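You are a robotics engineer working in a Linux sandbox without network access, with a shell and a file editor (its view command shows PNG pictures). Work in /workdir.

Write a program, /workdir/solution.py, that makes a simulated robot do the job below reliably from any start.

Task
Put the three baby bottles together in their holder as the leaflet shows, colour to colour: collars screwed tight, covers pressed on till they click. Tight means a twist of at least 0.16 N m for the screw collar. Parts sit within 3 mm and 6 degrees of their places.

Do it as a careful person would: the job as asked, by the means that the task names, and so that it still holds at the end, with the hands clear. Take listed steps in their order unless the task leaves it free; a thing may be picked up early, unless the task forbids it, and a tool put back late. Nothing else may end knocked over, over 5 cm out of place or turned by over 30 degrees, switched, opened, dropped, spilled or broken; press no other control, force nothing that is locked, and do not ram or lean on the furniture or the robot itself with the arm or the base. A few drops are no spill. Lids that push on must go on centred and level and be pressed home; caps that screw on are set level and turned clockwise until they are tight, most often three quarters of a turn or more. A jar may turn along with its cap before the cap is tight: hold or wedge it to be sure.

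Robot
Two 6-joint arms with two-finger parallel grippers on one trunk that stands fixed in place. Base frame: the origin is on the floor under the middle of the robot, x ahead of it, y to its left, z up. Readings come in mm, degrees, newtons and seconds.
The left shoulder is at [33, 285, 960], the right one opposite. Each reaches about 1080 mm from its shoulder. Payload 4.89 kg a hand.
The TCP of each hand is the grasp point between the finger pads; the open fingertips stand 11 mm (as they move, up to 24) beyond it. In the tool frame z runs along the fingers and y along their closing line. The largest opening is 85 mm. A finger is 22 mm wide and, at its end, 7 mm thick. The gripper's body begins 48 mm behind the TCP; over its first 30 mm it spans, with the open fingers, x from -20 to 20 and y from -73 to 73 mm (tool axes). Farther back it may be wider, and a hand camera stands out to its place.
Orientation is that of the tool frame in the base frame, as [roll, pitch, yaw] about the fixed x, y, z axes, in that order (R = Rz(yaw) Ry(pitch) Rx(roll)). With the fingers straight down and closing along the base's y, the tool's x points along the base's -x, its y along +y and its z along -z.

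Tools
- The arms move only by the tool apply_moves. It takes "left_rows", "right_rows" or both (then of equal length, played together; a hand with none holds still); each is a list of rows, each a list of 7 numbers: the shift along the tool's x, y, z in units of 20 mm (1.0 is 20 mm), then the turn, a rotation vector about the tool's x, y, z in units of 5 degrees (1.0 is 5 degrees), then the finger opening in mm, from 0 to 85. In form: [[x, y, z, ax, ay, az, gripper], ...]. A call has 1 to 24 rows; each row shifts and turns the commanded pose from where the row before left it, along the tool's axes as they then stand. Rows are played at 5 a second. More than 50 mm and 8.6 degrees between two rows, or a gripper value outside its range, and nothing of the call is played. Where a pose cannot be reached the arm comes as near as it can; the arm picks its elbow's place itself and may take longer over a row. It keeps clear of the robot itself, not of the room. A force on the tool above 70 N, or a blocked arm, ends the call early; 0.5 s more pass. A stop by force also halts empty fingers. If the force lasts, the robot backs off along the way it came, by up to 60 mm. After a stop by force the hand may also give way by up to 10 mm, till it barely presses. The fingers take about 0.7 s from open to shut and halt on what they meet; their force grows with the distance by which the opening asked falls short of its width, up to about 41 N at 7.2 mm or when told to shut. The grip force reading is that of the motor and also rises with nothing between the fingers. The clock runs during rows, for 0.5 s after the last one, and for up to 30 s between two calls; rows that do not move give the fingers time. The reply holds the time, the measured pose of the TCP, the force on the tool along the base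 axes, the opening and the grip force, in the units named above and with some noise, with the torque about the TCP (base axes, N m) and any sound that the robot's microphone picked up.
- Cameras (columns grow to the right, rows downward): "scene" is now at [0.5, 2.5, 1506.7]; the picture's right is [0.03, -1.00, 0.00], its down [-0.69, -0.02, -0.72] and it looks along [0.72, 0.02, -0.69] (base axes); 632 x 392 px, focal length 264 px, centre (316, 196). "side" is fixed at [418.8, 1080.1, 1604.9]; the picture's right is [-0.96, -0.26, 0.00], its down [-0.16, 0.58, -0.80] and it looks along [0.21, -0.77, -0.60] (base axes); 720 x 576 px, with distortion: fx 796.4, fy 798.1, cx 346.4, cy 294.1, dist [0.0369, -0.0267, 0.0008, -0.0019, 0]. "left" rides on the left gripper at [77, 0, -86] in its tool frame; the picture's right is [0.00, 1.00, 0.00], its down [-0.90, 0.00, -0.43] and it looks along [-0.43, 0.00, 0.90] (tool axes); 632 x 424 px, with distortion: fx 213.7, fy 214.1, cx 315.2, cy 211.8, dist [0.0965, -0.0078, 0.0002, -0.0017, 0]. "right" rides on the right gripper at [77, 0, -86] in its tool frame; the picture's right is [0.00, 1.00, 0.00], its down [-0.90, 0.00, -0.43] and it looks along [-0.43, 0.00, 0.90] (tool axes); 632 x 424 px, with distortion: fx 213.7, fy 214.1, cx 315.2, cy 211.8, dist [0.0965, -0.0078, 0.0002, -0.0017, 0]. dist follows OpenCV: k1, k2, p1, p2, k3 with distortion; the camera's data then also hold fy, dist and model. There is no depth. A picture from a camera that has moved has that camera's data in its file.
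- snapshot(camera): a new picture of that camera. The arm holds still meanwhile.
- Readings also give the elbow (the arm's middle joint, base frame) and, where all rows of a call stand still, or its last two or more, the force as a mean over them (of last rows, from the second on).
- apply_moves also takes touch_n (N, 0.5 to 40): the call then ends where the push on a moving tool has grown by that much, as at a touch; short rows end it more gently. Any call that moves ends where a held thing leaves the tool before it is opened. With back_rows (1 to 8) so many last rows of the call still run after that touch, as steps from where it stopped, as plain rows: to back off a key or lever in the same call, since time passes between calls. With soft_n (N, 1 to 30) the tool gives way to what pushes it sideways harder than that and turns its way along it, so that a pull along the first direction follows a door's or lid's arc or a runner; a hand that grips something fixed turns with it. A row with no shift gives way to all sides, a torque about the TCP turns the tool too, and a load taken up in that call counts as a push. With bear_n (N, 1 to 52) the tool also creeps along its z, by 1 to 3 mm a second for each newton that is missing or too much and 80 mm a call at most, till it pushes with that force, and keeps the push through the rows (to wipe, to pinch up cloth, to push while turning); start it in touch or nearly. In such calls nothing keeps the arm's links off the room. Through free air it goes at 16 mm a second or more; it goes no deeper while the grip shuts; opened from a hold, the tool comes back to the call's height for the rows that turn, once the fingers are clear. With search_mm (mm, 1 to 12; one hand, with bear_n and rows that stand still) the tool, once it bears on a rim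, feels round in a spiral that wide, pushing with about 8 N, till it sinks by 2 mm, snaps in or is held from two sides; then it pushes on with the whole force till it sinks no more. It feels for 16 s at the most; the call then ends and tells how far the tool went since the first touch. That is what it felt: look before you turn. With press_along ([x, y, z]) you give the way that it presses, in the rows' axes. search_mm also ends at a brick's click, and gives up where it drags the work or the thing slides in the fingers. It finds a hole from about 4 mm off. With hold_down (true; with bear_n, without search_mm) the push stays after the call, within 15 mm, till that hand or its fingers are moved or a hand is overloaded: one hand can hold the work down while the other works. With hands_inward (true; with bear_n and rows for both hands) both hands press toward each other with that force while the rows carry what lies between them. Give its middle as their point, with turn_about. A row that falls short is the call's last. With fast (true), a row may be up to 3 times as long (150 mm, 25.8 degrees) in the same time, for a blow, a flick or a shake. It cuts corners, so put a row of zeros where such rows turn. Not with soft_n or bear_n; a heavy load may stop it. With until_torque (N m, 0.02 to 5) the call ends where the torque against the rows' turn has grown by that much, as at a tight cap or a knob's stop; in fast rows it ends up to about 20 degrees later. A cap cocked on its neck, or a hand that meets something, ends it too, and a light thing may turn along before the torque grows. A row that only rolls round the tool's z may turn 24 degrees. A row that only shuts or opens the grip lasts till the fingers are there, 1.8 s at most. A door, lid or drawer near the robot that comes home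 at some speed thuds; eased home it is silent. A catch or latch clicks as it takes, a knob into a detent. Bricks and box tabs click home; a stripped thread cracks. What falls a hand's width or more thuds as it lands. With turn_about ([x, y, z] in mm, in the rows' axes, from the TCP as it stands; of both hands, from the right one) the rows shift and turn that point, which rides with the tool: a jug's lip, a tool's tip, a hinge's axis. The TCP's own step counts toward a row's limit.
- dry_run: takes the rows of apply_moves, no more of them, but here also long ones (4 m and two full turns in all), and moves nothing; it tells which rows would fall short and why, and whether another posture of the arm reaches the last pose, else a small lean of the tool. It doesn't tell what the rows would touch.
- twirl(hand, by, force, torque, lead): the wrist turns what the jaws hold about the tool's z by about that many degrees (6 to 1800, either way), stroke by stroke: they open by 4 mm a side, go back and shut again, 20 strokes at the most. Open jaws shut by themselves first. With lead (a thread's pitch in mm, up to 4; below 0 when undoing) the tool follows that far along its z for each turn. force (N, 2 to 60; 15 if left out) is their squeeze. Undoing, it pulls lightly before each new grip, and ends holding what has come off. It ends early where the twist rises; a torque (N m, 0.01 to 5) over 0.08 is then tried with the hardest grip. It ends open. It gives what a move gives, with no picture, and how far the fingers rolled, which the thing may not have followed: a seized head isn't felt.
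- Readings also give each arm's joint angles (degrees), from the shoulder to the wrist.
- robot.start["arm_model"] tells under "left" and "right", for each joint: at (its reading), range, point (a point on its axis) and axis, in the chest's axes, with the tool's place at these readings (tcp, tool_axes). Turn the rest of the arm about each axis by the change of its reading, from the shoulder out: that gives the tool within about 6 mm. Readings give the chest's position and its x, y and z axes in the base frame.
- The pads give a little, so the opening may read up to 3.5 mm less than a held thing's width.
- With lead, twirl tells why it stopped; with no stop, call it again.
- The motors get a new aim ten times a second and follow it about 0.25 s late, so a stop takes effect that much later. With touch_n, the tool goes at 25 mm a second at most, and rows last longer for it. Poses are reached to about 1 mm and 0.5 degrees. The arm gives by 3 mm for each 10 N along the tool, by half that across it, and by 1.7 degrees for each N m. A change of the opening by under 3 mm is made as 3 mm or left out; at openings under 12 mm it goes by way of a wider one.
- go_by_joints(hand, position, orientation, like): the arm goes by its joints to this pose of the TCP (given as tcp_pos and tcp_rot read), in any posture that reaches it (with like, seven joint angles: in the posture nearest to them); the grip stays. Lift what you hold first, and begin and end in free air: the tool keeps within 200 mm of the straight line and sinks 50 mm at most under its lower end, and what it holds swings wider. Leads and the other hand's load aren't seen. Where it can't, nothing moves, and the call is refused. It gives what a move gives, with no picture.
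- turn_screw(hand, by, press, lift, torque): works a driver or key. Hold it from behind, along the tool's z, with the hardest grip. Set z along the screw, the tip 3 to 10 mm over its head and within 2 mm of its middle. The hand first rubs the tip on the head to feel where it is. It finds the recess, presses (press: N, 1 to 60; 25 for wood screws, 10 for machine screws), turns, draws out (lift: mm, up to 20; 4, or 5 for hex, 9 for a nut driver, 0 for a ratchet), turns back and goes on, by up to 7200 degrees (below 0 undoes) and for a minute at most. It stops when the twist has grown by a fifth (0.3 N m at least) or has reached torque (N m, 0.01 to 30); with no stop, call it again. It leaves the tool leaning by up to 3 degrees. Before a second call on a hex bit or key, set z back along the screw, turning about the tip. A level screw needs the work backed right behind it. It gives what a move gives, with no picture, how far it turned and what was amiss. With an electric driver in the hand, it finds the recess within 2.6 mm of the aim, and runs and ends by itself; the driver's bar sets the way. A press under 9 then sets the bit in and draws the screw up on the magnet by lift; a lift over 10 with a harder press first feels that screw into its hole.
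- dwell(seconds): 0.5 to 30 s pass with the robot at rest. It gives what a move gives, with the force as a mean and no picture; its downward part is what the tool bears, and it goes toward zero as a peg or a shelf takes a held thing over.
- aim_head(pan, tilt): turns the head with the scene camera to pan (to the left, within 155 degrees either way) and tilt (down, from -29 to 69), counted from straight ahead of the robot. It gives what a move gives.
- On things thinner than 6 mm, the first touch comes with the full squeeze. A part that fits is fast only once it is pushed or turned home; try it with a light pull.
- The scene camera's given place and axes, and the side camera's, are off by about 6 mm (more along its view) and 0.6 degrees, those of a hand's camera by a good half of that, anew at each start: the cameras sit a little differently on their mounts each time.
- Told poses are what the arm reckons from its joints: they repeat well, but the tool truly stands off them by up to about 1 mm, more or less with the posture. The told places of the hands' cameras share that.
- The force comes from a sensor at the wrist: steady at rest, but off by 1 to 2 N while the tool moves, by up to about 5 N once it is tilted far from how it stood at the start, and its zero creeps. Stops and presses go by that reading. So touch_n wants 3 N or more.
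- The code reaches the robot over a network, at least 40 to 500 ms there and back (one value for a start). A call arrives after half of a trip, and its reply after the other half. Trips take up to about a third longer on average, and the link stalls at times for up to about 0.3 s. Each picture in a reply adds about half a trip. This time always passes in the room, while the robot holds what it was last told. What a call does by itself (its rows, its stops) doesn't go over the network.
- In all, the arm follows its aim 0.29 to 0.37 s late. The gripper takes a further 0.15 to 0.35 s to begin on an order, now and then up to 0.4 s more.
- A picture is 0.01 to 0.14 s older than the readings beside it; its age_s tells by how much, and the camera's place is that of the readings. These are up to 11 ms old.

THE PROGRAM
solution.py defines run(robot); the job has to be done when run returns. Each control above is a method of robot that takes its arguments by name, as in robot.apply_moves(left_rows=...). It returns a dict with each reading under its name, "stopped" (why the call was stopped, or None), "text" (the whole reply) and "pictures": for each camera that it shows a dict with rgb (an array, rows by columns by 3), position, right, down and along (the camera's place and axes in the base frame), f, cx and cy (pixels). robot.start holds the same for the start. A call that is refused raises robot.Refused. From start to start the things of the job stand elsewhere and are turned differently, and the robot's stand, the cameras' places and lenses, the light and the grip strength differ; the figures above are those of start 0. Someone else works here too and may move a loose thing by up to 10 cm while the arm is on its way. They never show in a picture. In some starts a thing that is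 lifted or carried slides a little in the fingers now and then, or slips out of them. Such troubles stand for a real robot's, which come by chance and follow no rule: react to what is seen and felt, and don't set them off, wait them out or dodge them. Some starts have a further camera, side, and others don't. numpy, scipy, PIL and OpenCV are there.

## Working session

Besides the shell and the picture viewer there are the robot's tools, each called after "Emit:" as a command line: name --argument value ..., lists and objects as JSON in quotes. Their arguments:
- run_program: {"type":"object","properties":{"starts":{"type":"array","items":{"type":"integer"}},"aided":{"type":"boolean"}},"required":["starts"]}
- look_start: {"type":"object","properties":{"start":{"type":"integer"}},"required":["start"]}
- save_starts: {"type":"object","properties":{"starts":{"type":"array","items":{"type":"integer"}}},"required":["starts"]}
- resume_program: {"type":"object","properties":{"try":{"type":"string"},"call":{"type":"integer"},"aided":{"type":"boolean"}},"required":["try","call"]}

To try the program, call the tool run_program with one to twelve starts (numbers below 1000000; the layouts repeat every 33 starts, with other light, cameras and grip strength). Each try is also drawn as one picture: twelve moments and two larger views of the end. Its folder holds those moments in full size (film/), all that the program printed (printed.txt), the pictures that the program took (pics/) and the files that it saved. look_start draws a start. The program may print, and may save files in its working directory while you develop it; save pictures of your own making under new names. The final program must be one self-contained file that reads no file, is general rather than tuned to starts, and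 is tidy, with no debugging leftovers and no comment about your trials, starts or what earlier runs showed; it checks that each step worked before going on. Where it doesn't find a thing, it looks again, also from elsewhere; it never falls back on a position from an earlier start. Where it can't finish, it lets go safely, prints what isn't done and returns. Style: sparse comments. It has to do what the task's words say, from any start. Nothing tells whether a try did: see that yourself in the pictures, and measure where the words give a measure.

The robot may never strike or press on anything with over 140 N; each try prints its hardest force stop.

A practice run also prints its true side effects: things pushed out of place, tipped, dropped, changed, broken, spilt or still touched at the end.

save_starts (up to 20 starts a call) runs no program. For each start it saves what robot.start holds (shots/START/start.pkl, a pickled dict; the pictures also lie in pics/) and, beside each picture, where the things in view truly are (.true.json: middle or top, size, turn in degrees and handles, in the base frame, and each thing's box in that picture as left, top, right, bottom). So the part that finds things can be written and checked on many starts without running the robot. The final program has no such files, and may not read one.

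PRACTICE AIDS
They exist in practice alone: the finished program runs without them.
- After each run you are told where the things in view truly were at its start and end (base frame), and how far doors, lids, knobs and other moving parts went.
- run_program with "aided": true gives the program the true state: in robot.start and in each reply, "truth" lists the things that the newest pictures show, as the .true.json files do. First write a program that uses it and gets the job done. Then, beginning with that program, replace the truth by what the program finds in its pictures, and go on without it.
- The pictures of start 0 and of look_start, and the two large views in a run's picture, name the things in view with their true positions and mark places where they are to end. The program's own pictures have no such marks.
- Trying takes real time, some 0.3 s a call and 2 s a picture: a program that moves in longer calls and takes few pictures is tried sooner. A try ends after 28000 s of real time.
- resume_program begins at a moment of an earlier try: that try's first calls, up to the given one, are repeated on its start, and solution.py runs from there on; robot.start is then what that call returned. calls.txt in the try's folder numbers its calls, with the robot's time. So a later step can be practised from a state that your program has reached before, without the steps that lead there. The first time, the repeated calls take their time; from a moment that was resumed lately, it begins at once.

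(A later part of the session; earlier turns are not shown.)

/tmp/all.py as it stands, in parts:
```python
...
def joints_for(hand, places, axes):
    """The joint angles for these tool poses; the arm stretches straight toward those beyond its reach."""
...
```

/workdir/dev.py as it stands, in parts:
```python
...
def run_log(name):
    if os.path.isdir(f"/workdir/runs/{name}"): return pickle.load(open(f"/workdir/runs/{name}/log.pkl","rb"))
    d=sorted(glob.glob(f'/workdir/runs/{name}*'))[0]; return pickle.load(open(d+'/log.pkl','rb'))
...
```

Emit:
run_program --starts '[104,105,106,107]' --aided true

```text
start 104: the program ran to its end; ended at 2906 s after 1125 calls; force stops 0; side effects: none; picture: runs/034_start104/film.png
truly, at the start (base frame, mm): bottle holder middle [695.0, 30.0, 755.0], turned -90.0 degrees; feeding bottle middle [671.0, 287.0, 799.0], turned 102.0 degrees; vent tube middle [792.0, -138.0, 756.0], turned -107.0 degrees; rubber teat middle [665.0, -184.0, 768.0], turned -90.0 degrees; feeding bottle middle [900.0, 256.0, 766.0], turned 89.0 degrees; vent tube middle [799.0, -411.0, 757.0], turned -177.0 degrees; rubber teat middle [611.0, -253.0, 768.0], turned -58.0 degrees; feeding bottle middle [754.0, 399.0, 799.0], turned -95.0 degrees; vent tube middle [660.0, -346.0, 761.0], turned -161.0 degrees; rubber teat middle [844.0, -290.0, 760.0], turned -11.0 degrees; screw collar middle [706.0, -260.0, 758.0], turned -38.0 degrees; teat cover middle [518.0, 206.0, 769.0], turned -139.0 degrees; screw collar middle [595.0, -131.0, 756.0], turned -74.0 degrees; teat cover middle [678.0, 369.0, 771.0], turned -161.0 degrees; screw collar middle [542.0, -293.0, 758.0], turned -179.0 degrees; teat cover middle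 [600.0, 356.0, 771.0], turned 165.0 degrees
truly, at the end (base frame, mm): bottle holder middle [696.0, 34.0, 755.0], turned -90.0 degrees; feeding bottle middle [697.0, 120.0, 803.0], turned 92.0 degrees; vent tube middle [697.0, 34.0, 828.0], turned -23.0 degrees; rubber teat middle [697.0, 120.0, 876.0], turned -124.0 degrees; feeding bottle middle [697.0, 35.0, 803.0], turned -70.0 degrees; vent tube middle [697.0, -52.0, 828.0], turned 124.0 degrees; rubber teat middle [601.0, 59.0, 752.0], turned -12.0 degrees; feeding bottle middle [697.0, -53.0, 803.0], turned -155.0 degrees; vent tube middle [696.0, 121.0, 828.0], turned 24.0 degrees; rubber teat middle [647.0, 259.0, 768.0], turned -18.0 degrees; screw collar middle [697.0, 120.0, 854.0], turned -168.0 degrees; teat cover middle [697.0, 120.0, 880.0], turned 126.0 degrees; screw collar middle [595.0, -131.0, 756.0], turned -74.0 degrees; teat cover middle [678.0, 369.0, 771.0], turned -161.0 degrees; screw collar middle [542.0, -293.0, 758.0], turned -179.0 degrees; teat cover middle [600.0, 356.0, 771.0], turned 165.0 degrees
Note: the beige teat is out of reach.
Note: the beige teat is out of reach.
Note: the beige teat is out of reach.
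Note: the beige teat is out of reach.
Note: the beige teat is out of reach.
Note: the beige teat is out of reach.
Note: the beige teat is out of reach.
Note: the beige teat is out of reach.
Not done: no teat on the pink place; no collar on the pink place; no cover on the pink place; no teat on the yellow place; no collar on the yellow place; no cover on the yellow place.

start 105: the program ran to its end; ended at 2277 s after 973 calls; force stops 0; side effects: none; picture: runs/034_start105/film.png
truly, at the start (base frame, mm): bottle holder middle [667.0, 183.0, 755.0], turned 171.0 degrees; feeding bottle middle [686.0, 455.0, 799.0], turned -3.0 degrees; vent tube middle [869.0, -43.0, 753.0], turned 3.0 degrees; rubber teat middle [641.0, -54.0, 768.0], turned 88.0 degrees; feeding bottle middle [673.0, 358.0, 799.0], turned 160.0 degrees; vent tube middle [656.0, -325.0, 782.0], turned -57.0 degrees; rubber teat middle [481.0, -171.0, 760.0], turned 85.0 degrees; feeding bottle middle [655.0, 539.0, 799.0], turned 3.0 degrees; vent tube middle [718.0, -131.0, 761.0], turned -50.0 degrees; rubber teat middle [806.0, -193.0, 768.0], turned 170.0 degrees; screw collar middle [494.0, -332.0, 750.0], turned 145.0 degrees; teat cover middle [828.0, 351.0, 769.0], turned -30.0 degrees; screw collar middle [514.0, -39.0, 755.0], turned -162.0 degrees; teat cover middle [598.0, 435.0, 771.0], turned -40.0 degrees; screw collar middle [557.0, -233.0, 758.0], turned -10.0 degrees; teat cover middle [539.0, 513.0, 771.0], turned -33.0 degrees
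truly, at the end (base frame, mm): bottle holder middle [672.0, 184.0, 755.0], turned 171.0 degrees; feeding bottle middle [758.0, 170.0, 803.0], turned -17.0 degrees; vent tube middle [588.0, 196.0, 828.0], turned -39.0 degrees; rubber teat middle [672.0, 184.0, 876.0], turned -47.0 degrees; feeding bottle middle [673.0, 184.0, 803.0], turned 132.0 degrees; vent tube middle [672.0, 184.0, 828.0], turned 143.0 degrees; rubber teat middle [731.0, 260.0, 752.0], turned 169.0 degrees; feeding bottle middle [587.0, 197.0, 803.0], turned -62.0 degrees; vent tube middle [758.0, 170.0, 828.0], turned -151.0 degrees; rubber teat middle [650.0, 42.0, 752.0], turned -45.0 degrees; screw collar middle [494.0, -332.0, 750.0], turned 145.0 degrees; teat cover middle [828.0, 350.0, 769.0], turned -30.0 degrees; screw collar middle [673.0, 184.0, 854.0], turned 41.0 degrees; teat cover middle [673.0, 184.0, 880.0], turned 169.0 degrees; screw collar middle [557.0, -233.0, 758.0], turned -10.0 degrees; teat cover middle [539.0, 512.0, 771.0], turned -33.0 degrees
Not done: no teat on the green place; no collar on the green place; no cover on the green place; no teat on the yellow place; no collar on the yellow place; no cover on the yellow place.

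start 106: the program ran to its end; ended at 2817 s after 1269 calls; force stops 0; side effects: none; picture: runs/034_start106/film.png
truly, at the start (base frame, mm): bottle holder middle [805.0, 24.0, 755.0], turned -175.0 degrees; feeding bottle middle [882.0, 488.0, 799.0], turned -39.0 degrees; vent tube middle [983.0, -18.0, 772.0], turned -88.0 degrees; rubber teat middle [790.0, -131.0, 768.0], turned 93.0 degrees; feeding bottle middle [979.0, 199.0, 766.0], turned -152.0 degrees; vent tube middle [943.0, -314.0, 782.0], turned -93.0 degrees; rubber teat middle [853.0, -182.0, 768.0], turned -33.0 degrees; feeding bottle middle [760.0, 473.0, 799.0], turned 109.0 degrees; vent tube middle [877.0, -292.0, 761.0], turned 88.0 degrees; rubber teat middle [583.0, -202.0, 760.0], turned 40.0 degrees; screw collar middle [761.0, -385.0, 750.0], turned -100.0 degrees; teat cover middle [621.0, 281.0, 771.0], turned -139.0 degrees; screw collar middle [698.0, -113.0, 758.0], turned -156.0 degrees; teat cover middle [652.0, 427.0, 771.0], turned -147.0 degrees; screw collar middle [744.0, -229.0, 758.0], turned 140.0 degrees; teat cover middle [761.0, 326.0, 771.0], turned -174.0 degrees
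truly, at the end (base frame, mm): bottle holder middle [780.0, 38.0, 755.0], turned -177.0 degrees; feeding bottle middle [867.0, 43.0, 803.0], turned -150.0 degrees; vent tube middle [695.0, 32.0, 828.0], turned -29.0 degrees; rubber teat middle [780.0, 37.0, 876.0], turned 143.0 degrees; feeding bottle middle [781.0, 37.0, 803.0], turned 132.0 degrees; vent tube middle [866.0, 43.0, 828.0], turned 81.0 degrees; rubber teat middle [695.0, 32.0, 876.0], turned -23.0 degrees; feeding bottle middle [694.0, 32.0, 803.0], turned 89.0 degrees; vent tube middle [780.0, 37.0, 828.0], turned -110.0 degrees; rubber teat middle [866.0, 43.0, 876.0], turned -126.0 degrees; screw collar middle [867.0, 43.0, 854.0], turned 33.0 degrees; teat cover middle [867.0, 43.0, 880.0], turned 158.0 degrees; screw collar middle [781.0, 37.0, 854.0], turned 41.0 degrees; teat cover middle [781.0, 37.0, 880.0], turned 117.0 degrees; screw collar middle [694.0, 32.0, 854.0], turned -41.0 degrees; teat cover middle [694.0, 32.0, 880.0], turned 135.0 degrees
Note: the bottle slipped out of the fingers.
Note: the vent slipped out of the fingers.
The three bottles are assembled.

start 107: the program ran to its end; ended at 3267 s after 1373 calls; force stops 0; side effects: none; picture: runs/034_start107/film.png
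truly, at the start (base frame, mm): bottle holder middle [787.0, 122.0, 755.0], turned -78.0 degrees; feeding bottle middle [875.0, 617.0, 765.0], turned 0.0 degrees; vent tube middle [936.0, -30.0, 757.0], turned -46.0 degrees; rubber teat middle [723.0, -75.0, 768.0], turned 169.0 degrees; feeding bottle middle [898.0, 318.0, 799.0], turned 137.0 degrees; vent tube middle [678.0, -320.0, 782.0], turned -8.0 degrees; rubber teat middle [596.0, -327.0, 760.0], turned 116.0 degrees; feeding bottle middle [653.0, 627.0, 766.0], turned 4.0 degrees; vent tube middle [849.0, -313.0, 757.0], turned -115.0 degrees; rubber teat middle [695.0, -175.0, 768.0], turned 61.0 degrees; screw collar middle [946.0, -121.0, 754.0], turned -178.0 degrees; teat cover middle [620.0, 294.0, 768.0], turned -40.0 degrees; screw collar middle [609.0, -38.0, 755.0], turned -71.0 degrees; teat cover middle [647.0, 382.0, 771.0], turned 112.0 degrees; screw collar middle [866.0, -172.0, 758.0], turned 99.0 degrees; teat cover middle [772.0, 531.0, 771.0], turned 109.0 degrees
truly, at the end (base frame, mm): bottle holder middle [787.0, 129.0, 755.0], turned -78.0 degrees; feeding bottle middle [769.0, 214.0, 803.0], turned 98.0 degrees; vent tube middle [769.0, 214.0, 828.0], turned 138.0 degrees; rubber teat middle [769.0, 214.0, 876.0], turned 160.0 degrees; feeding bottle middle [787.0, 130.0, 803.0], turned 123.0 degrees; vent tube middle [787.0, 131.0, 828.0], turned -35.0 degrees; rubber teat middle [741.0, -122.0, 760.0], turned 112.0 degrees; feeding bottle middle [804.0, 45.0, 803.0], turned -85.0 degrees; vent tube middle [805.0, 45.0, 828.0], turned 95.0 degrees; rubber teat middle [787.0, 130.0, 876.0], turned -20.0 degrees; screw collar middle [769.0, 214.0, 854.0], turned 35.0 degrees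; teat cover middle [769.0, 214.0, 880.0], turned -172.0 degrees; screw collar middle [787.0, 130.0, 854.0], turned 130.0 degrees; teat cover middle [787.0, 130.0, 880.0], turned -163.0 degrees; screw collar middle [804.0, 45.0, 854.0], turned -67.0 degrees; teat cover middle [804.0, 45.0, 880.0], turned -161.0 degrees
Note: the blue vent is out of reach.
Note: the left arm was held up.
Note: the left arm was held up.
Note: the left arm was held up.
Note: the left arm was held up.
Note: the left arm was held up.
Note: the left arm was held up.
Note: the beige teat is out of reach.
Note: the beige teat is out of reach.
Note: the beige teat is out of reach.
Note: the beige teat is out of reach.
The three bottles are assembled.
```

```bash
cd /workdir; for s in 104 105 107; do echo == $s; grep "FORCED\|nudge\|dragged\|MISHAP\|search\|plan\|END" runs/034_start$s/trace.txt | grep -v "plan <.*bottle\|plan <.*collar" | cut -c1-150 | head -75; done
```

```text
== 104
  48.9 c26 plan aside <pink bottle [899.8 257.  766.7] t90 s0.74> left 75 31.66 18.10 <pink bottle [760. 254. 800.] t0 s0.00>
 150.8 c57 search 1 [<pink bottle [759.6 255.5 799.5] t0 s0.58>]
 282.0 c124 plan <blue vent [ 792.1 -137.2  756. ] t84 s0.77> left -75 17.49 15.03 
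 325.2 c138 FORCED NOOK DROP vent 787
 346.0 c149 search 1 [<blue vent [726.2  -7.6 794.5] t1 s0.50>]
 346.0 c149 plan <blue vent [ 659.6 -345.5  760.6] t77 s0.83> right -45 3.45 4.32 
 390.2 c166 FORCED NOOK DROP vent 775
 409.1 c176 search 1 [<blue vent [656.5  -0.3 757.4] t88 s0.71>]
 409.1 c176 plan <blue vent [656.5  -0.3 757.4] t88 s0.71> right 45 6.84 4.40 
 454.1 c195 plan aside <blue vent [ 798.9 -410.6  757.1] t70 s0.82> right 75 0.84 0.55 <blue vent [ 690.  -478.   753.7] t77 s0.00>
 531.4 c224 search 1 [<blue vent [ 689.8 -477.8  752.9] t77 s0.74>]
 531.4 c224 plan <blue vent [ 689.8 -477.8  752.9] t77 s0.74> right 45 2.04 4.41 
 581.2 c248 plan <blue vent [726.2  -7.6 794.5] t1 s0.50> right 0 12.65 0.32 
 606.7 c262 FORCED NOOK DROP vent 775
 632.7 c273 plan <blue vent [693.6  28.5 828.5] t0 s0.81> right 0 0.26 0.35 
 713.0 c310 search 1 [<blue vent [668.6  75.7 794.1] t0 s0.57>]
 713.0 c310 plan <blue vent [668.6  75.7 794.1] t0 s0.57> right 0 26.14 0.18 
 769.9 c335 plan <beige teat [ 843.9 -289.5  760.4] t0 s0.98> right 0 1.32 0.26 
 801.4 c350 FORCED NOOK DROP teat 799
 822.2 c361 search 1 [<beige teat [703.7  81.5 761.3] t153 s0.75>]
 822.2 c361 plan <beige teat [ 610.8 -252.5  767.8] t0 s1.12> right 0 0.73 0.25 
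 862.4 c377 FORCED NOOK DROP teat 799
 883.3 c388 search 2 [<beige teat [779.   45.8 752.9] t110 s0.91> <beige teat [689.9  -2.8 760.4] t161 s0.69>]
 883.3 c388 plan aside <beige teat [779.   45.8 752.9] t110 s0.91> left -60 21.02 0.72 <beige teat [770.  360.  761.4] t114 s0.00>
 958.6 c417 search 1 [<beige teat [770.7 358.5 760.7] t110 s0.77>]
 958.6 c417 plan aside <beige teat [770.7 358.5 760.7] t110 s0.77> left 90 2.34 6.75 <beige teat [650.  268.  775.9] t32 s0.00>
1022.3 c445 search 1 [<beige teat [662.8 268.9 767.5] t1 s1.06>]
1022.3 c445 plan <beige teat [662.8 268.9 767.5] t1 s1.06> left 0 0.25 0.18 
1052.4 c460 FORCED NOOK DROP teat 823
1076.9 c471 search 1 [<beige teat [605.3  62.8 752. ] t114 s0.93>]
1076.9 c471 plan aside <beige teat [605.3  62.8 752. ] t114 s0.93> left 90 5.22 7.32 <beige teat [650.  268.  775.9] t32 s0.00>
1142.5 c499 search 1 [<beige teat [663.3 268.1 767.3] t1 s1.05>]
1142.5 c499 plan <beige teat [663.3 268.1 767.3] t1 s1.05> left 0 0.25 0.18 
1173.0 c514 FORCED NOOK DROP teat 799
1200.2 c526 search 1 [<beige teat [679.7 -33.7 759.8] t121 s0.57>]
1263.0 c551 search hunt [] [<beige teat [679.7 -33.7 759.8] t121 s0.57>]
1263.0 c551 plan <beige teat [ 664.8 -183.6  767.8] t0 s1.08> right 0 0.40 0.20 
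1302.9 c566 FORCED NOOK DROP teat 823
1321.3 c576 search 1 [<beige teat [763.8  -5.4 752.6] t113 s0.97>]
1354.9 c585 search 1 []
1487.4 c636 search hunt [[teat beige]] [<beige teat [763.8  -5.4 752.6] t113 s0.97>]
1487.4 c636 MISHAP the beige teat is out of reach
1531.0 c645 search 1 [<beige teat [683.  -19.9 771.7] t158 s0.61>]
1597.9 c670 search hunt [] [<beige teat [695.2  -2.1 758.9] t104 s0.54>]
1597.9 c670 MISHAP the beige teat is out of reach
1641.8 c678 search 2 [<beige teat [695.  -24.8 768.9] t26 s0.71> <beige teat [684.3  -1.6 769.9] t157 s0.66>]
1712.6 c704 search hunt [] [<beige teat [684.3  -1.6 769.9] t157 s0.66>]
1712.6 c704 MISHAP the beige teat is out of reach
1712.6 c704 nudge <beige teat [763.8  -5.4 752.6] t113 s0.97> left 38 -91.52 [42.5 73.6  0. ] 0.00 768.88
1754.8 c708 dragged 0 [-0.27 -0.08 -0.08] None [ 0.5 -0.4 -0.1]
1756.6 c709 dragged 1 31.20 [ 0.7 -0.9 -0.1]
1762.9 c711 dragged [42.2 73.5 14. ] None [ 0.2 -0.7 -0.7] 31.20
1766.3 c712 dragged 3 [42.5 73.3  0.2] stop13 touch [ 0.  -0.3  0.6] 31.20
1786.4 c723 search 1 [<beige teat [805.3  67.9 752.6] t113 s1.02>]
1786.4 c723 plan aside <beige teat [805.3  67.9 752.6] t113 s1.02> left -75 0.46 12.53 <beige teat [770.  360.  775.9] t32 s0.00>
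1846.1 c750 search 1 [<beige teat [771.4 372.2 766.7] t1 s1.04>]
1846.1 c750 plan <beige teat [771.4 372.2 766.7] t1 s1.04> left 0 1.22 0.22 
1919.8 c781 search 1 []
1986.1 c806 search hunt [] [<beige teat [679.  -26.4 763.4] t141 s0.65>]
1986.1 c806 MISHAP the beige teat is out of reach
2027.5 c814 search 2 [<beige teat [688.4 -19.9 776.4] t12 s0.71>]
2170.2 c865 search hunt [[teat beige]] [<beige teat [688.4 -19.9 776.4] t12 s0.71>]
2170.2 c865 MISHAP the beige teat is out of reach
2210.0 c874 search 1 [<beige teat [683.8  -9.8 762. ] t170 s0.64>]
2277.9 c899 search hunt [] [<beige teat [692.3 -34.  757.7] t88 s0.45>]
2277.9 c899 MISHAP the beige teat is out of reach
2320.3 c907 search 1 [<beige teat [682.9  -5.9 769.1] t170 s0.67>]
2395.3 c933 search hunt [] [<beige teat [682.9  -5.9 769.1] t170 s0.67>]
2395.3 c933 MISHAP the beige teat is out of reach
2437.2 c941 search 1 [<beige teat [697.  -12.4 767.5] t28 s0.72>]
2437.2 c941 MISHAP the beige teat is out of reach
2554.6 c991 plan <green cover [517.5 206.3 768.8] t17 s0.83> left 0 1.56 0.55 
2592.0 c1008 FORCED NOOK DROP cover 811
2610.5 c1018 search 3 [<beige teat [650.9  -3.  769.1] t94 s0.68> <green cover [626.8  -3.  765.9] t116 s0.49>]
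2762.5 c1068 search hunt [[teat beige]] [<green cover [626.7  -2.8 766.2] t115 s0.54>]
== 105
 198.6 c93 plan <blue vent [ 719.2 -132.2  761. ] t77 s0.72> right -45 4.57 4.59 
 236.0 c109 FORCED NOOK DROP vent 775
 260.5 c120 search 1 [<blue vent [636.2 219.1 793.8] t0 s0.51>]
 260.5 c120 plan <blue vent [870.3 -43.3 753.1] t76 s0.67> left 60 3.27 6.53 
 309.2 c139 FORCED NOOK DROP vent 775
 328.8 c149 search 2 [<blue vent [626.3 213.8 756.9] t87 s0.59> <blue vent [650.8 213.8 762.2] t77 s0.39>]
 389.7 c174 search hunt [] [<blue vent [648.7 212.9 762.9] t75 s0.42>]
 389.7 c174 plan <blue vent [626.3 213.8 756.9] t87 s0.59> left 45 5.76 3.88 
 453.5 c196 plan <blue vent [ 657.5 -326.3  782.3] t0 s0.71> right 0 0.45 3.60 
 485.3 c211 FORCED NOOK DROP vent 775
 504.1 c221 search 1 [<blue vent [713.1 377.1 760.7] t77 s0.79>]
 504.1 c221 plan <blue vent [713.1 377.1 760.7] t77 s0.79> left 45 2.85 4.42 
 554.6 c244 plan <blue vent [585.2 195.3 828.2] t1 s0.76> left 0 0.27 0.25 
 621.0 c279 search 1 [<blue vent [602.  255.7 753. ] t76 s0.69>]
 621.0 c279 plan <blue vent [602.  255.7 753. ] t76 s0.69> left 60 12.26 7.78 
 678.0 c306 plan <beige teat [ 807.7 -194.   767.5] t1 s0.94> right 0 4.32 2.12 
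 711.6 c320 FORCED NOOK DROP teat 811
 732.5 c330 search 1 [<beige teat [577.7 100.8 752.1] t114 s0.88>]
 732.5 c330 plan aside <beige teat [577.7 100.8 752.1] t114 s0.88> right -60 5.01 0.23 <beige teat [748.   42.  753.4] t114 s0.00>
 802.5 c359 search 1 [<beige teat [750.6  41.9 751.5] t112 s0.92>]
 802.5 c359 plan aside <beige teat [750.6  41.9 751.5] t112 s0.92> left 90 8.25 6.94 <beige teat [714.  396.  775.9] t32 s0.00>
 870.7 c388 search 1 [<beige teat [724.7 406.1 766.7] t1 s1.10>]
 870.7 c388 plan <beige teat [724.7 406.1 766.7] t1 s1.10> left 0 0.69 0.19 
 902.7 c404 FORCED NOOK DROP teat 799
 924.7 c415 search 1 [<beige teat [627.8 184.1 773.1] t17 s0.68>]
 924.7 c415 plan <beige teat [642.5 -54.8 767.3] t1 s0.97> left 0 0.64 0.10 
 958.2 c430 FORCED NOOK DROP teat 823
 979.5 c441 search 1 [<beige teat [656.9 113.9 751.5] t114 s0.96>]
 979.5 c441 plan <beige teat [ 482.4 -171.9  759.8] t0 s0.93> left 0 1.93 0.08 
1014.5 c455 FORCED NOOK DROP teat 823
1033.7 c465 search 1 [<beige teat [676.7 127.4 756.8] t98 s0.87>]
1033.7 c465 nudge <beige teat [676.7 127.4 756.8] t98 s0.87> left 42 -27.54 [ 79.9 -29.1   0. ] 20.00 774.86
1051.3 c468 dragged 0 [-0.42  0.05 -0.06] None [ 0.3  0.  -0.6]
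1053.2 c469 dragged 1 32.80 [-0.2  0.9  1.4]
1059.3 c471 dragged [ 78.8 -29.5  13.3] None [ 0.7  0.4 -1.1] 32.80
1062.3 c472 dragged 3 [ 78.9 -29.3   1.1] stop12 touch [0.8 0.4 0.2] 32.80
1086.6 c484 search 1 [<beige teat [756.9 102.8 752.2] t113 s0.92>]
1086.6 c484 nudge <beige teat [627.8 184.1 773.1] t17 s0.68> right None 36.91 [ 4.2 23.6  0. ] 45.00 777.47
1113.0 c489 dragged 0 [ 0.45  0.02 -0.27] None [ 0.4 -1.9  1.6]
1115.1 c490 dragged [ 4.2 24.5 -0.6] None [ 0.2 -2.3  0.9] 0.00
1134.5 c500 search 2 [<beige teat [661.8 112.  751.5] t111 s0.83> <beige teat [634.9 193.5 772.6] t143 s0.63>]
1207.6 c527 search hunt [] [<beige teat [634.9 193.5 772.6] t143 s0.63>]
1207.6 c527 nudge <beige teat [634.9 193.5 772.6] t143 s0.63> left None 21.97 [ -4.2 -23.6   0. ] 60.00 779.52
1249.5 c531 dragged 0 [-0.06 -0.09  0.58] None [-2.  -0.5  0.7]
1251.6 c532 dragged [ -4.6 -24.    0.5] None [-2.  -0.1  0.2] 0.00
1271.9 c542 search 1 [<beige teat [624.6 106.  752.2] t113 s0.93>]
1271.9 c542 nudge <beige teat [624.6 106.  752.2] t113 s0.93> left 38 -97.23 [-79.9 -29.1   0. ] 0.00 774.33
1294.4 c545 dragged 0 [ 0.76 -0.59  0.47] None [-0.2  0.   0.3]
1297.1 c546 dragged 1 33.30 [0.  0.  0.1]
1302.4 c548 dragged [-49.8 -19.9  18.9] stop7 touch  [-0.5 -0.6  0.4] 29.10
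1304.0 c549 dragged 3 [-49.1 -20.3  19.2] stop4 touch  [-0.9 -0.5  0.7] 29.90
1327.1 c561 search 1 [<beige teat [583.  106.5 751.6] t112 s0.88>]
1327.1 c561 nudge <beige teat [661.8 112.  751.5] t111 s0.83> left 38 -99.20 [ 14.8 -83.7   0. ] 0.00 767.52
1346.2 c564 dragged 0 [ 0.14  0.07 -0.12] None [-0.7 -0.2  0.7]
1349.0 c565 dragged 1 32.80 [-0.9  0.1  2.1]
1355.1 c567 dragged [ 14.4 -83.6  14.3] None [-0.2  0.7 -0.1] 29.10
1358.4 c568 dragged 3 [ 14.7 -83.8  -1.6] None [-0.3  0.   0.2] 29.10
1382.0 c580 search 1 [<beige teat [670.8  80.9 751.6] t113 s0.93>]
1382.0 c580 plan aside <beige teat [670.8  80.9 751.6] t113 s0.93> left 75 8.96 0.79 <beige teat [710.  396.  761.4] t114 s0.00>
1446.3 c608 search 1 [<beige teat [710.9 396.3 759.7] t113 s0.93>]
1446.3 c608 plan aside <beige teat [710.9 396.3 759.7] t113 s0.93> left 90 8.89 7.45 <beige teat [710.  396.  775.9] t32 s0.00>
1511.1 c636 search 1 [<beige teat [721.2 405.1 766.6] t1 s1.08>]
1511.1 c636 plan <beige teat [721.2 405.1 766.6] t1 s1.08> left 0 1.13 0.19 
1551.9 c658 nudge <beige teat [756.9 102.8 752.2] t113 s0.92> left 38 -98.93 [-65.1 -54.6   0. ] 20.00 774.27
1566.7 c661 dragged 0 [-0.19 -0.24 -0.17] None [-0.2  0.  -0.1]
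1568.3 c662 dragged 1 29.60 [-0.3  0.2 -0.4]
1571.7 c664 dragged [-20.  -18.7  16.7] stop3 the held thing left the tool; the commanded pose is now the measured one [0.  0.4 1.2] 28.90
1573.4 c665 dragged 3 [-19.  -18.5  16. ] stop5 touch  [-0.2  0.2  0. ] 29.10
1600.0 c677 search 1 [<beige teat [735.4  82.5 751.7] t113 s0.92>]
1600.0 c677 plan aside <beige teat [735.4  82.5 751.7] t113 s0.92> left 75 6.61 1.20 <beige teat [714.  396.  761.4] t114 s0.00>
1660.9 c703 search 1 [<beige teat [714.8 395.6 759.6] t113 s0.93>]
1660.9 c703 plan <beige teat [714.8 395.6 759.6] t113 s0.93> left -75 27.82 12.20 
1697.3 c719 FORCED NOOK DROP teat 847
1717.4 c730 search 1 [<beige teat [634.6 214.9 770.9] t1 s1.02>]
1717.4 c730 nudge <beige teat [634.6 214.9 770.9] t1 s1.02> left 12 -63.96 [14.8 83.7  0. ] 35.00 802.64
== 107
 236.4 c96 plan <blue vent [937.  -29.4 757.8] t70 s0.72> right 60 2.30 8.90 
 277.0 c112 FORCED NOOK DROP vent 775
 297.1 c122 search 1 [<blue vent [850.4 167.7 758.4] t86 s0.59>]
 297.1 c122 plan <blue vent [850.4 167.7 758.4] t86 s0.59> left -60 4.41 8.59 
 344.8 c139 FORCED NOOK DROP vent 775
 364.4 c149 search 1 [<blue vent [820.7 191.  759.9] t67 s0.68>]
 364.4 c149 plan <blue vent [ 850.1 -312.4  757.6] t70 s0.67> right -30 4.28 2.12 
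 420.2 c171 plan <blue vent [ 679.1 -320.   782.6] t0 s0.64> right -15 0.83 1.72 
 450.7 c185 FORCED NOOK DROP vent 775
 471.9 c195 plan <blue vent [807.4  42.8 829. ] t1 s0.75> left 0 1.35 0.58 
 524.8 c218 nudge <blue vent [820.7 191.  759.9] t67 s0.68> left 30 7.28 [22.6  8.2  0. ] 20.00 796.05
 539.3 c221 dragged 0 [-0.04  0.4  -0.75] None [0.3 0.  0.2]
 541.1 c222 dragged 1 27.20 [-0.1  0.3  0.9]
 545.3 c224 dragged [22.3  8.6 14. ] None [-0.3  0.1  0.3] 0.00
 549.0 c225 dragged 3 [22.4  8.6 -3.7] None [0.2 0.3 0.4] 0.00
 569.2 c236 plan <blue vent [772.2 209.9 829.1] t0 s0.85> left 0 0.19 0.10 
 649.0 c271 search 1 [<blue vent [820.9  95.5 795.3] t1 s0.61>]
 670.0 c279 search 1 [<blue vent [819.1 194.2 759.9] t67 s0.73>]
 670.0 c279 plan <blue vent [820.9  95.5 795.3] t1 s0.61> left 0 26.04 0.19 
 737.6 c308 MISHAP the blue vent is out of reach
 737.6 c308 plan <blue vent [788.6 125.7 829.1] t0 s0.83> left 0 0.17 0.95 
 826.2 c348 search 1 [<blue vent [818.8 194.  759.7] t67 s0.76>]
 826.2 c348 nudge <blue vent [818.8 194.  759.7] t67 s0.76> left 16 36.43 [ 4.2 23.6  0. ] 20.00 792.52
 844.9 c351 dragged 0 [ 0.66 -0.14  0.08] None [-0.1  0.2  0.8]
 846.5 c352 dragged 1 8.00 [0.7 0.9 0.6]
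 850.5 c354 dragged [ 4.4 23.4 13.8] None [-0.3 -0.2  0.1] 8.00
 854.1 c355 dragged 3 [ 4.8 23.1 -0.6] stop13 touch [0.5 0.1 1.2] 8.00
 878.3 c366 plan <blue vent [770.9 211.3 828.8] t0 s0.85> left 0 0.19 0.10 
 957.4 c402 search 1 [<blue vent [809.3 218.2 765.4] t77 s0.75>]
 957.4 c402 nudge <blue vent [809.3 218.2 765.4] t77 s0.75> left 26 -36.69 [14.8 83.7  0. ] 20.00 798.62
 977.6 c405 dragged 0 [0.22 0.12 0.28] None [-0.3 -0.4  0.4]
 979.2 c406 dragged 1 23.20 [ 0.3 -0.8  1.3]
 985.8 c408 dragged [15.1 84.3 14. ] None [ 0.7 -0.2  0.5] 23.20
 989.4 c409 dragged 3 [15.  83.1 -5.7] stop13 touch [0.5 0.4 1.4] 22.80
1014.0 c420 search 1 [<blue vent [820.9 299.8 756.6] t84 s0.75>]
1014.0 c420 plan aside <blue vent [820.9 299.8 756.6] t84 s0.75> left 90 2.02 0.81 <blue vent [668.   56.  753.7] t77 s0.00>
1100.1 c450 search 1 [<blue vent [657.9  56.3 753.5] t77 s0.77>]
1100.1 c450 plan <blue vent [657.9  56.3 753.5] t77 s0.77> left -30 6.63 2.47 
1160.6 c476 plan <beige teat [ 597.5 -327.7  759.8] t0 s0.76> right 0 0.61 3.49 
1200.0 c492 FORCED NOOK DROP teat 823
1226.6 c503 search 1 [<beige teat [699.2  61.4 753.1] t114 s1.04>]
1226.6 c503 plan aside <beige teat [699.2  61.4 753.1] t114 s1.04> right -75 2.86 13.96 <beige teat [ 780.  -222.   775.9] t32 s0.00>
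1301.6 c532 search 1 [<beige teat [ 782.3 -236.9  768. ] t0 s1.05>]
1301.6 c532 plan <beige teat [ 782.3 -236.9  768. ] t0 s1.05> right 0 0.28 2.92 
1332.8 c547 FORCED NOOK DROP teat 835
1360.3 c558 search 1 [<beige teat [719.7 155.7 753.2] t112 s0.95>]
1360.3 c558 plan <beige teat [724.1 -74.9 767.8] t0 s0.99> left 0 0.98 0.57 
1408.2 c574 MISHAP the left arm was held up
1410.1 c575 MISHAP the left arm was held up
1454.5 c597 search 1 [<beige teat [772.9 371.2 767.3] t1 s1.11>]
1454.5 c597 plan <beige teat [772.9 371.2 767.3] t1 s1.11> left 0 0.27 0.13 
1489.2 c611 MISHAP the left arm was held up
1492.0 c612 MISHAP the left arm was held up
1532.9 c633 search 1 [<beige teat [779.1 372.7 767.7] t1 s1.10>]
1532.9 c633 plan <beige teat [779.1 372.7 767.7] t1 s1.10> left 0 0.22 0.11 
1576.2 c655 plan <beige teat [ 696.1 -174.9  767.8] t0 s0.95> right 0 0.58 3.58 
1623.9 c676 nudge <beige teat [719.7 155.7 753.2] t112 s0.95> right 38 -89.56 [-65.1 -54.6   0. ] 35.00 767.54
1641.1 c679 dragged 0 [ 0.39 -0.68  0.96] None [ 0.1 -0.9  2.2]
1643.8 c680 dragged 1 32.80 [ 0.2 -0.7  1.7]
1651.0 c682 dragged [-64.9 -54.3  14.4] None [ 0.5 -0.5  1.7] 30.80
1654.9 c683 dragged 3 [-64.8 -54.3   0.4] stop14 touch [ 1.  -0.3  3.2] 30.80
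1683.5 c695 search 1 [<beige teat [655.2 101.6 752.8] t113 s0.91>]
1683.5 c695 plan aside <beige teat [655.2 101.6 752.8] t113 s0.91> left 90 3.09 8.17 <beige teat [762.  372.  775.9] t32 s0.00>
1764.5 c725 search 1 [<beige teat [770.9 380.3 767.3] t1 s1.13>]
1764.5 c725 plan <beige teat [770.9 380.3 767.3] t1 s1.13> left 0 0.26 0.20 
1795.8 c740 FORCED NOOK DROP teat 811
1824.6 c752 plan <beige teat [805.6  45.5 876.6] t0 s0.99> left 0 0.61 0.16 
1846.5 c762 MISHAP the left arm was held up
1848.5 c763 MISHAP the left arm was held up
1892.5 c784 search 1 [<beige teat [842.9 438.  767.2] t0 s1.10>]
1892.5 c784 plan <beige teat [842.9 438.  767.2] t0 s1.10> left -15 0.54 0.86 
2019.7 c837 search 1 [<beige teat [805.1  88.3 784.1] t10 s0.81>]
2050.2 c846 MISHAP the beige teat is out of reach
2050.2 c846 plan <beige teat [786.3 130.3 876.6] t0 s1.02> left 15 0.79 0.77 
2130.0 c882 search 1 [<beige teat [800.6  91.3 787.7] t15 s0.79>]
```

```bash
cd /workdir && grep -v " stack \|CHECK" runs/034_start107/trace.txt | cut -c1-260 | awk '$1>1375 && $1<1415 || $1>1825 && $1<1850'; echo; grep -v " stack \|CHECK" runs/034_start107/trace.txt | cut -c1-170 | awk '$1>1890 && $1<2720' | grep -v "gripped\|at part\|holder"
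```

```text
1383.4 c564    p131 target beige teat s1.11/85 d [-0.3  0.2  0. ] a0.0 err [ 0.7  0.2 -0.2] tilt 0/0
1392.4 c568 at part [ 0.47  0.07 -0.7 ] None
1394.1 c569 gripped 21.20 [-0.5  0.2  0.4]
1408.2 c574 MISHAP the left arm was held up
1410.1 c575 MISHAP the left arm was held up
1828.5 c754    p166 target beige teat s1.01/59 d [-0.2 -0.2  0.1] a0.5 err [0.4 0.3 0.7] tilt 1/0
1837.6 c758 at part [-0.35  0.51  0.31] None
1840.1 c759 gripped 28.00 [-0.8  0.3  0.5]
1846.5 c762 MISHAP the left arm was held up
1848.5 c763 MISHAP the left arm was held up

1892.5 c784 search 1 [<beige teat [842.9 438.  767.2] t0 s1.10>]
1892.5 c784 plan <beige teat [842.9 438.  767.2] t0 s1.10> left -15 0.54 0.86 
1898.5 c787    p173 target beige teat s0.98/88 d [0.4 0.  0.2] a0.5 err [ 1.3  0.  -0.6] tilt 0/0
1917.4 c796    p174 hold beige teat s0.91/88 d [-0.8 -0.2 -0.4] a0.6 err [ 0.6  0.3 -0.4] tilt 1/1
1958.5 c810    p179 hold beige teat s0.50/89 d [-0.2  0.6 -0.1] a0.0 err [-0.   0.8 -0.2] tilt 0/0
1967.0 c814 lowered [ 0.3  0.  11.5] stop12 touch [-0.8  0.7  1.4] 26.80
1969.9 c815 pushed [0.26 0.24 0.02] None [-1.1  0.7  1. ] 28.00
1974.0 c817 caged [-0.  -0.3 -1.8] stop5 touch  [-0.5  0.6  2.8] 30.00
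1977.7 c820    p180 placed beige teat s1.01/100 d [-0.4  0.7  1.6] a1.2 err [-0.8  0.7  1.4] tilt 1/0
1995.7 c828    p184 placed beige teat s1.07/249 d [-0.1  0.3  0.6] a0.1 err [0.4 0.5 0.4] tilt 0/0
1995.7 c828    p184 placed beige teat s0.15/249 d [-4.7  8.5  6.7] a27.0 err [ 12.  -75.3   5.9] tilt 27/0
2019.7 c837    p188 placed beige teat s0.11/296 d [0.3 2.8 1.1] a39.8 err [ 16.4 -80.1  -0.4] tilt 40/0
2019.7 c837 search 1 [<beige teat [805.1  88.3 784.1] t10 s0.81>]
2019.7 c837    p188 placed beige teat s1.01/253 d [ 0.2 -0.3  0.6] a0.3 err [0.4 0.3 0.4] tilt 0/0
2050.2 c846    p192 placed beige teat s1.02/299 d [-0.3  0.2  0.8] a0.2 err [0.3 0.3 0.6] tilt 0/0
2050.2 c846 MISHAP the beige teat is out of reach
2050.2 c846 plan <beige teat [786.3 130.3 876.6] t0 s1.02> left 15 0.79 0.77 
2053.3 c848    p193 target beige teat s0.98/68 d [0.4 0.8 0.1] a1.1 err [0.8 1.2 0.7] tilt 1/0
2068.7 c856    p194 hold beige teat s0.99/74 d [0.1 0.1 0.3] a0.1 err [0.3 1.7 0.9] tilt 0/1
2075.6 c858 lowered [0.09 0.1  0.37] stop19 touch [-0.6  0.7  2.4] 28.40
2077.0 c859 pushed [-0.01  0.1   0.57] None [-0.6  0.1  3.3] 28.40
2081.0 c861 caged [-0.4 -0.4 -2.8] None [-1.6  0.9  5.8] 30.40
2085.2 c864    p195 placed beige teat s1.02/97 d [0.5 0.1 2.1] a1.8 err [0.6 0.7 1.9] tilt 2/0
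2106.8 c873    p199 placed beige teat s0.11/264 d [ 1.2 -6.5  7.5] a24.5 err [-14.7  77.5   6.8] tilt 25/0
2130.0 c882    p203 placed beige teat s0.14/347 d [ 7.9  1.9 14.9] a23.7 err [-8.4 85.6 14.2] tilt 24/0
2130.0 c882 search 1 [<beige teat [800.6  91.3 787.7] t15 s0.79>]
2130.0 c882    p203 placed beige teat s1.00/244 d [0.3 0.9 0.8] a1.1 err [1.  0.4 0.6] tilt 1/0
2130.0 c882    p203 placed beige teat s1.00/244 d [ 0.2 -0.3  0.2] a0.2 err [0.4 0.3 0. ] tilt 0/0
2160.6 c891    p207 placed beige teat s0.13/302 d [1.  1.3 1.4] a34.7 err [ 15.8 -81.7   0.2] tilt 35/0
2160.6 c891    p207 placed beige teat s0.99/269 d [-0.   0.9  0.8] a0.2 err [0.6 0.3 0.6] tilt 0/0
2160.6 c891 MISHAP the beige teat is out of reach
2160.6 c891 plan <beige teat [805.6  45.3 876.6] t0 s0.99> left 15 0.78 0.79 
2165.1 c893    p208 target beige teat s1.11/58 d [0.  0.4 0.1] a0.2 err [0.7 0.7 0.7] tilt 0/0
2181.2 c901    p209 hold beige teat s1.04/71 d [ 0.4 -0.1 -0.1] a0.1 err [0.1 1.2 1.6] tilt 0/1
2195.5 c908 lowered [ 0.02 -0.23  0.89] stop19 touch [-1.5  0.6  3.6] 27.60
2197.0 c909 pushed [-0.08 -0.23  0.69] None [-1.7  0.7  5.2] 27.60
2201.0 c911 caged [ 0.2 -0.3 -2.3] None [-2.   1.5  6. ] 29.60
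2205.1 c914    p210 placed beige teat s1.07/99 d [ 0.9 -0.   3. ] a2.2 err [0.6 0.6 2.8] tilt 2/0
2228.6 c923    p214 placed beige teat s1.06/250 d [0.3 0.3 0.7] a0.4 err [1.2 0.2 0.5] tilt 0/0
2228.6 c923    p214 placed beige teat s0.15/250 d [-1.7  8.4  6.7] a26.1 err [ 17.2 -74.7   6. ] tilt 26/0
2253.1 c932    p218 placed beige teat s0.11/287 d [2.2 1.6 0.4] a33.4 err [ 20.1 -81.2  -0.7] tilt 33/0
2253.1 c932 search 1 [<beige teat [800.6  93.7 759.3] t142 s0.72>]
2253.1 c932    p218 placed beige teat s1.00/240 d [ 0.3 -0.5  0.4] a0.2 err [0.5 0.2 0.2] tilt 0/0
2285.6 c941    p222 placed beige teat s1.04/298 d [0.2 0.4 0.7] a0.3 err [1.  0.2 0.5] tilt 0/0
2285.6 c941 MISHAP the beige teat is out of reach
2285.6 c941 plan <beige teat [787.  130.2 876.5] t0 s1.04> left 15 0.76 0.77 
2288.5 c943    p223 target beige teat s1.09/62 d [0.4 0.5 0.1] a0.1 err [1.4 0.8 0.6] tilt 0/0
2303.6 c951    p224 hold beige teat s0.97/77 d [ 0.5 -0.  -0.2] a0.2 err [0.1 1.1 1.1] tilt 0/1
2314.9 c956 lowered [0.62 0.08 0.64] stop19 touch [-0.9  0.9  2.7] 28.40
2316.3 c957 pushed [-0.48 -0.22  0.74] None [-0.3  1.2  3.5] 28.40
2320.5 c959 caged [-0.2  0.4 -2.2] stop5 touch  [-0.8  0.8  1.7] 30.40
2324.2 c962    p225 placed beige teat s0.95/97 d [-0.2 -0.2  3.5] a2.2 err [0.8 1.  3.3] tilt 2/0
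2345.8 c971    p229 placed beige teat s0.12/239 d [ 0.3  0.3 -0.7] a2.5 err [ 17.9 -83.5  -0.9] tilt 3/0
2368.4 c980    p233 placed beige teat s0.15/352 d [-0.  -4.9 19.5] a32.0 err [-17.5  77.   18.4] tilt 32/0
2368.4 c980 search 1 [<beige teat [806.7  86.7 786.9] t16 s0.75>]
2368.4 c980    p233 placed beige teat s1.05/242 d [-0.   0.8  0.7] a0.5 err [1.2 0.3 0.5] tilt 1/0
2368.4 c980    p233 placed beige teat s1.01/242 d [ 0.2 -0.6  0.2] a0.2 err [0.4 0.3 0. ] tilt 0/0
2398.9 c989    p237 placed beige teat s0.12/321 d [-7.3  3.8 13.6] a21.0 err [  8.5 -79.7  13. ] tilt 21/0
2398.9 c989    p237 placed beige teat s1.00/273 d [-0.3  0.8  0.7] a0.1 err [0.8 0.3 0.5] tilt 0/0
2398.9 c989 MISHAP the beige teat is out of reach
2398.9 c989 plan <beige teat [804.8  45.3 876.5] t0 s1.00> left 15 0.77 0.81 
2403.3 c991    p238 target beige teat s1.00/60 d [0.5 0.4 0.1] a0.2 err [1.3 0.7 0.6] tilt 0/0
2419.3 c999    p239 hold beige teat s0.96/76 d [ 0.4 -0.5 -0.1] a0.1 err [0.1 0.4 0.9] tilt 0/1
2433.6 c1006 lowered [-0.08  0.49  0.72] stop19 touch [-0.6  0.5  3.4] 28.00
2435.2 c1007 pushed [-0.08  0.59  1.02] None [-0.7  0.5  3.1] 28.00
2439.0 c1009 caged [-0.2  0.3 -2.4] None [-1.7  0.8  4. ] 30.00
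2442.7 c1012    p240 placed beige teat s1.11/97 d [-0.6  0.1  2.4] a1.2 err [0.3 0.8 2.2] tilt 1/0
2442.7 c1012 plan <pink collar [609.9 -37.4 754.9] t12 s0.69> left 0 0.72 0.13 
2448.6 c1015    p241 target pink collar s0.82/168 d [-0.7  0.5  0.1] a0.2 err [0.2 1.1 0. ] tilt 12/12
2467.2 c1024    p242 hold pink collar s0.66/223 d [ 0.9  0.  -0.9] a0.8 err [-0.1  0.7  0.5] tilt 1/4
2476.9 c1028 lowered [-0.2  0.3  1.7] stop17 touch [-0.4  1.   2.3] 49.60
2493.6 c1037 on collar [-0.34  0.26 -0.26] 49.20 [-0.4  0.8  0.8] [-0.11 -0.06  0.02]
2495.3 c1038 bearing [-0.  -0.1 23.8] 49.20 [-1.8  0.4 11.4] [-0.05 -0.03  0.03]
2501.1 c1039 turned [-0.  -0.1 21. ] 319.78 False 49.20 [-1.  -0.8 10.6] [-0.09  0.08  0.05]
2519.3 c1048 on collar [ 0.16 -0.54 -0.06] 44.80 [0.2 0.6 1.5] [-0.07  0.03  0.01]
2521.0 c1049 bearing [ 1.5 -1.7 36. ] 44.80 [-1.9 -0.3 27.9] [-0.23 -0.03  0.02]
2526.1 c1050    TEXT stop21 the torque grew by the amount asked; the commanded pose is now the measured one
2526.1 c1050 turned [ 1.7 -1.3 34. ] 541.80 True 44.80 [-1.6  0.9  4.5] [-0.19  0.15 -0.02]
2531.2 c1053 plan <green collar [ 948.  -120.6  754.4] t10 s0.61> right -30 5.31 2.90 
2543.8 c1057    p244 target green collar s0.74/173 d [0.2 0.1 0.1] a0.2 err [2.2 0.5 0.5] tilt 10/10
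2561.5 c1065    p245 hold green collar s0.82/179 d [ 0.1 -0.2 -0.5] a0.2 err [0.5 1.7 0.6] tilt 0/2
2575.8 c1072 lowered [ 0.54 -0.05  1.04] stop18 touch [-1.3 -0.1  0.7] 48.80
2604.7 c1083 on collar [ 0.03 -0.42 -0.2 ] 48.40 [-0.3  0.6  2. ] [-0.07 -0.02  0.02]
2606.4 c1084 bearing [ 0.4 -0.5 23.9] 48.40 [-1.7  0.6 11.8] [-0.02  0.11  0.02]
2612.2 c1085 turned [ 0.3 -0.4 21.4] 319.67 False 48.40 [ 0.4 -0.1 10.6] [-0.15  0.07  0.05]
2630.7 c1094 on collar [ 0.43  0.28 -0.36] 44.80 [ 0.1 -0.1  1.6] [0.01 0.03 0.01]
2632.3 c1095 bearing [ 1.3 -0.3 35.5] 44.80 [-4.  -0.4 30.3] [-0.09  0.06  0.04]
2637.9 c1096    TEXT stop22 the torque grew by the amount asked; the commanded pose is now the measured one
2637.9 c1096 turned [ 2.  -0.7 34.1] 558.05 True 44.80 [-1.4 -0.6  5.4] [-0.1   0.   -0.05]
2643.3 c1099 plan <yellow collar [ 867.7 -171.8  757.8] t0 s0.65> right -30 5.88 2.14 
2654.7 c1103    p247 target yellow collar s0.69/162 d [0.7 0.1 0. ] a0.0 err [ 2.3  0.3 -0.2] tilt 0/0
2673.2 c1112    p248 hold yellow collar s0.60/178 d [-0.1  0.3 -0.7] a0.1 err [1.8 1.2 0.8] tilt 0/1
2684.4 c1117 lowered [-0.43  0.55  1.11] stop18 touch [-0.6  0.   1.5] 48.80
2706.5 c1127 on collar [ 0.14 -0.55  0.79] 48.80 [-0.1 -0.1 -0.1] [0.04 0.02 0.03]
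2708.2 c1128 bearing [ 0.3 -0.4 24.9] 48.80 [-1.  -0.6 13.8] [-0.08  0.21  0.01]
2714.0 c1129 turned [ 0.5  0.7 22.4] 319.59 False 48.80 [-0.6  0.  10.5] [-0.06  0.18  0.06]
```

```bash
cd /workdir && python - <<'EOF'
import dev; from dev import *
L,P=run_log('034_start107')
for l in L:
    if l[0]=='reply' and (1392<l[1]<1425 or 1838<l[1]<1856): print(l[1],l[2],l[3],l[4][:,2],l[4][:,0],joints_for(l[2],l[3],l[4]).round(),l[5],l[8])
EOF
sed -n 570,580p runs/034_start107/calls.txt | cut -c1-300
```

```text
1392.4 left [724.2 -74.7 775.7] [-0.  0. -1.] [ 0.5   0.86 -0.  ] [ 27.  58.  57. 115.  90. -93.] 48.4 []
1394.1 left [724.2 -74.7 775.7] [ 0. -0. -1.] [0.5  0.87 0.  ] [ 27.  58.  57. 115.  90. -92.] 21.2 []
1396.5 left [724.  -74.8 856. ] [ 0. -0. -1.] [0.5  0.87 0.  ] [ 27.  54.  53. 107.  90. -92.] 21.6 []
1398.7 left [724.2 -74.9 917. ] [ 0. -0. -1.] [0.5  0.87 0.  ] [ 27.  51.  49. 100.  90. -92.] 21.6 []
1404.5 left [772.3 139.1 919.2] [-0.  0. -1.] [-0.5  -0.87  0.  ] [ 11.  41.  66. 107.  90.  71.] 21.6 []
1406.5 left [773.  174.1 918.3] [-0. -0. -1.] [-0.01 -1.    0.  ] [  9.  40.  69. 109.  90.  98.] 21.6 []
1408.2 left [773.  173.2 878.1] [ 0.01  0.01 -1.  ] [ 0.   -1.   -0.01] [  9.  42.  72. 114.  91.  99.] 23.2 []
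1410.1 left [772.8 174.2 908.8] [ 0.01  0.   -1.  ] [ 0. -1.  0.] [  9.  40.  70. 111.  90.  99.] 21.6 []
1411.8 left [772.6 174.2 918.1] [ 0.01  0.   -1.  ] [ 0. -1.  0.] [  9.  39.  70. 109.  90.  99.] 21.6 []
1414.3 left [771.4 371.5 917.7] [-0.    0.01 -1.  ] [ 0.5  -0.86 -0.01] [ -7.  34.  78. 113.  90. 113.] 21.6 []
1416.3 left [772.4 371.3 826.8] [ 0. -0. -1.] [ 0.5  -0.86  0.  ] [ -7.  40.  83. 123.  90. 113.] 21.6 []
1418.6 left [771.5 372.1 828.8] [ 0.06 -0.1  -0.99] [ 0.49 -0.86  0.12] [ -9.  39.  87. 128.  84. 111.] 21.6 []
1420.8 left [772.  371.6 820.6] [ 0.05 -0.11 -0.99] [ 0.49 -0.86  0.12] [ -9.  39.  87. 128.  84. 111.] 21.6 []
1422.2 left [772.  371.6 820.7] [ 0.05 -0.11 -0.99] [ 0.49 -0.86  0.12] [ -9.  39.  87. 128.  84. 111.] 21.6 []
1423.7 left [770.6 371.2 820.7] [ 0.06 -0.1  -0.99] [ 0.5  -0.86  0.11] [ -9.  39.  87. 129.  84. 111.] 21.6 []
1840.1 left [805.3  45.8 885.5] [-0.02  0.   -1.  ] [-0.26 -0.97  0.  ] [ 17.  54.  48. 101.  90.  92.] 28.0 []
1842.5 left [806.3  45.5 965.2] [-0.02  0.   -1.  ] [-0.26 -0.97  0.  ] [17. 52. 39. 91. 90. 92.] 28.0 []
1844.8 left [794.4 163.9 918.5] [ 0.   -0.01 -1.  ] [ 0.   -1.    0.01] [  9.  43.  64. 107.  90.  99.] 28.0 []
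1846.5 left [796.7 166.3 878.8] [ 0. -0. -1.] [ 0. -1.  0.] [  9.  45.  66. 111.  90.  99.] 28.0 []
1848.5 left [795.4 164.6 939.1] [ 0.  0. -1.] [ 0. -1. -0.] [  9.  42.  61. 104.  90.  99.] 28.0 []
1851.6 left [842.1 438.6 919.7] [ 0.  0. -1.] [ 0.5  -0.87 -0.  ] [-11.  44.  62. 106.  90. 109.] 28.0 []
1853.7 left [841.9 438.2 827.8] [ 0.   -0.01 -1.  ] [ 0.5  -0.86  0.01] [-11.  48.  68. 116.  90. 109.] 28.0 []
570 1396.5 s apply_moves
571 1398.7 s apply_moves
572 1404.5 s apply_moves
573 1406.5 s apply_moves
574 1408.2 s apply_moves
575 1410.1 s apply_moves
576 1411.8 s apply_moves
577 1414.3 s apply_moves
578 1416.3 s apply_moves
579 1416.7 s snapshot
580 1418.6 s apply_moves
```

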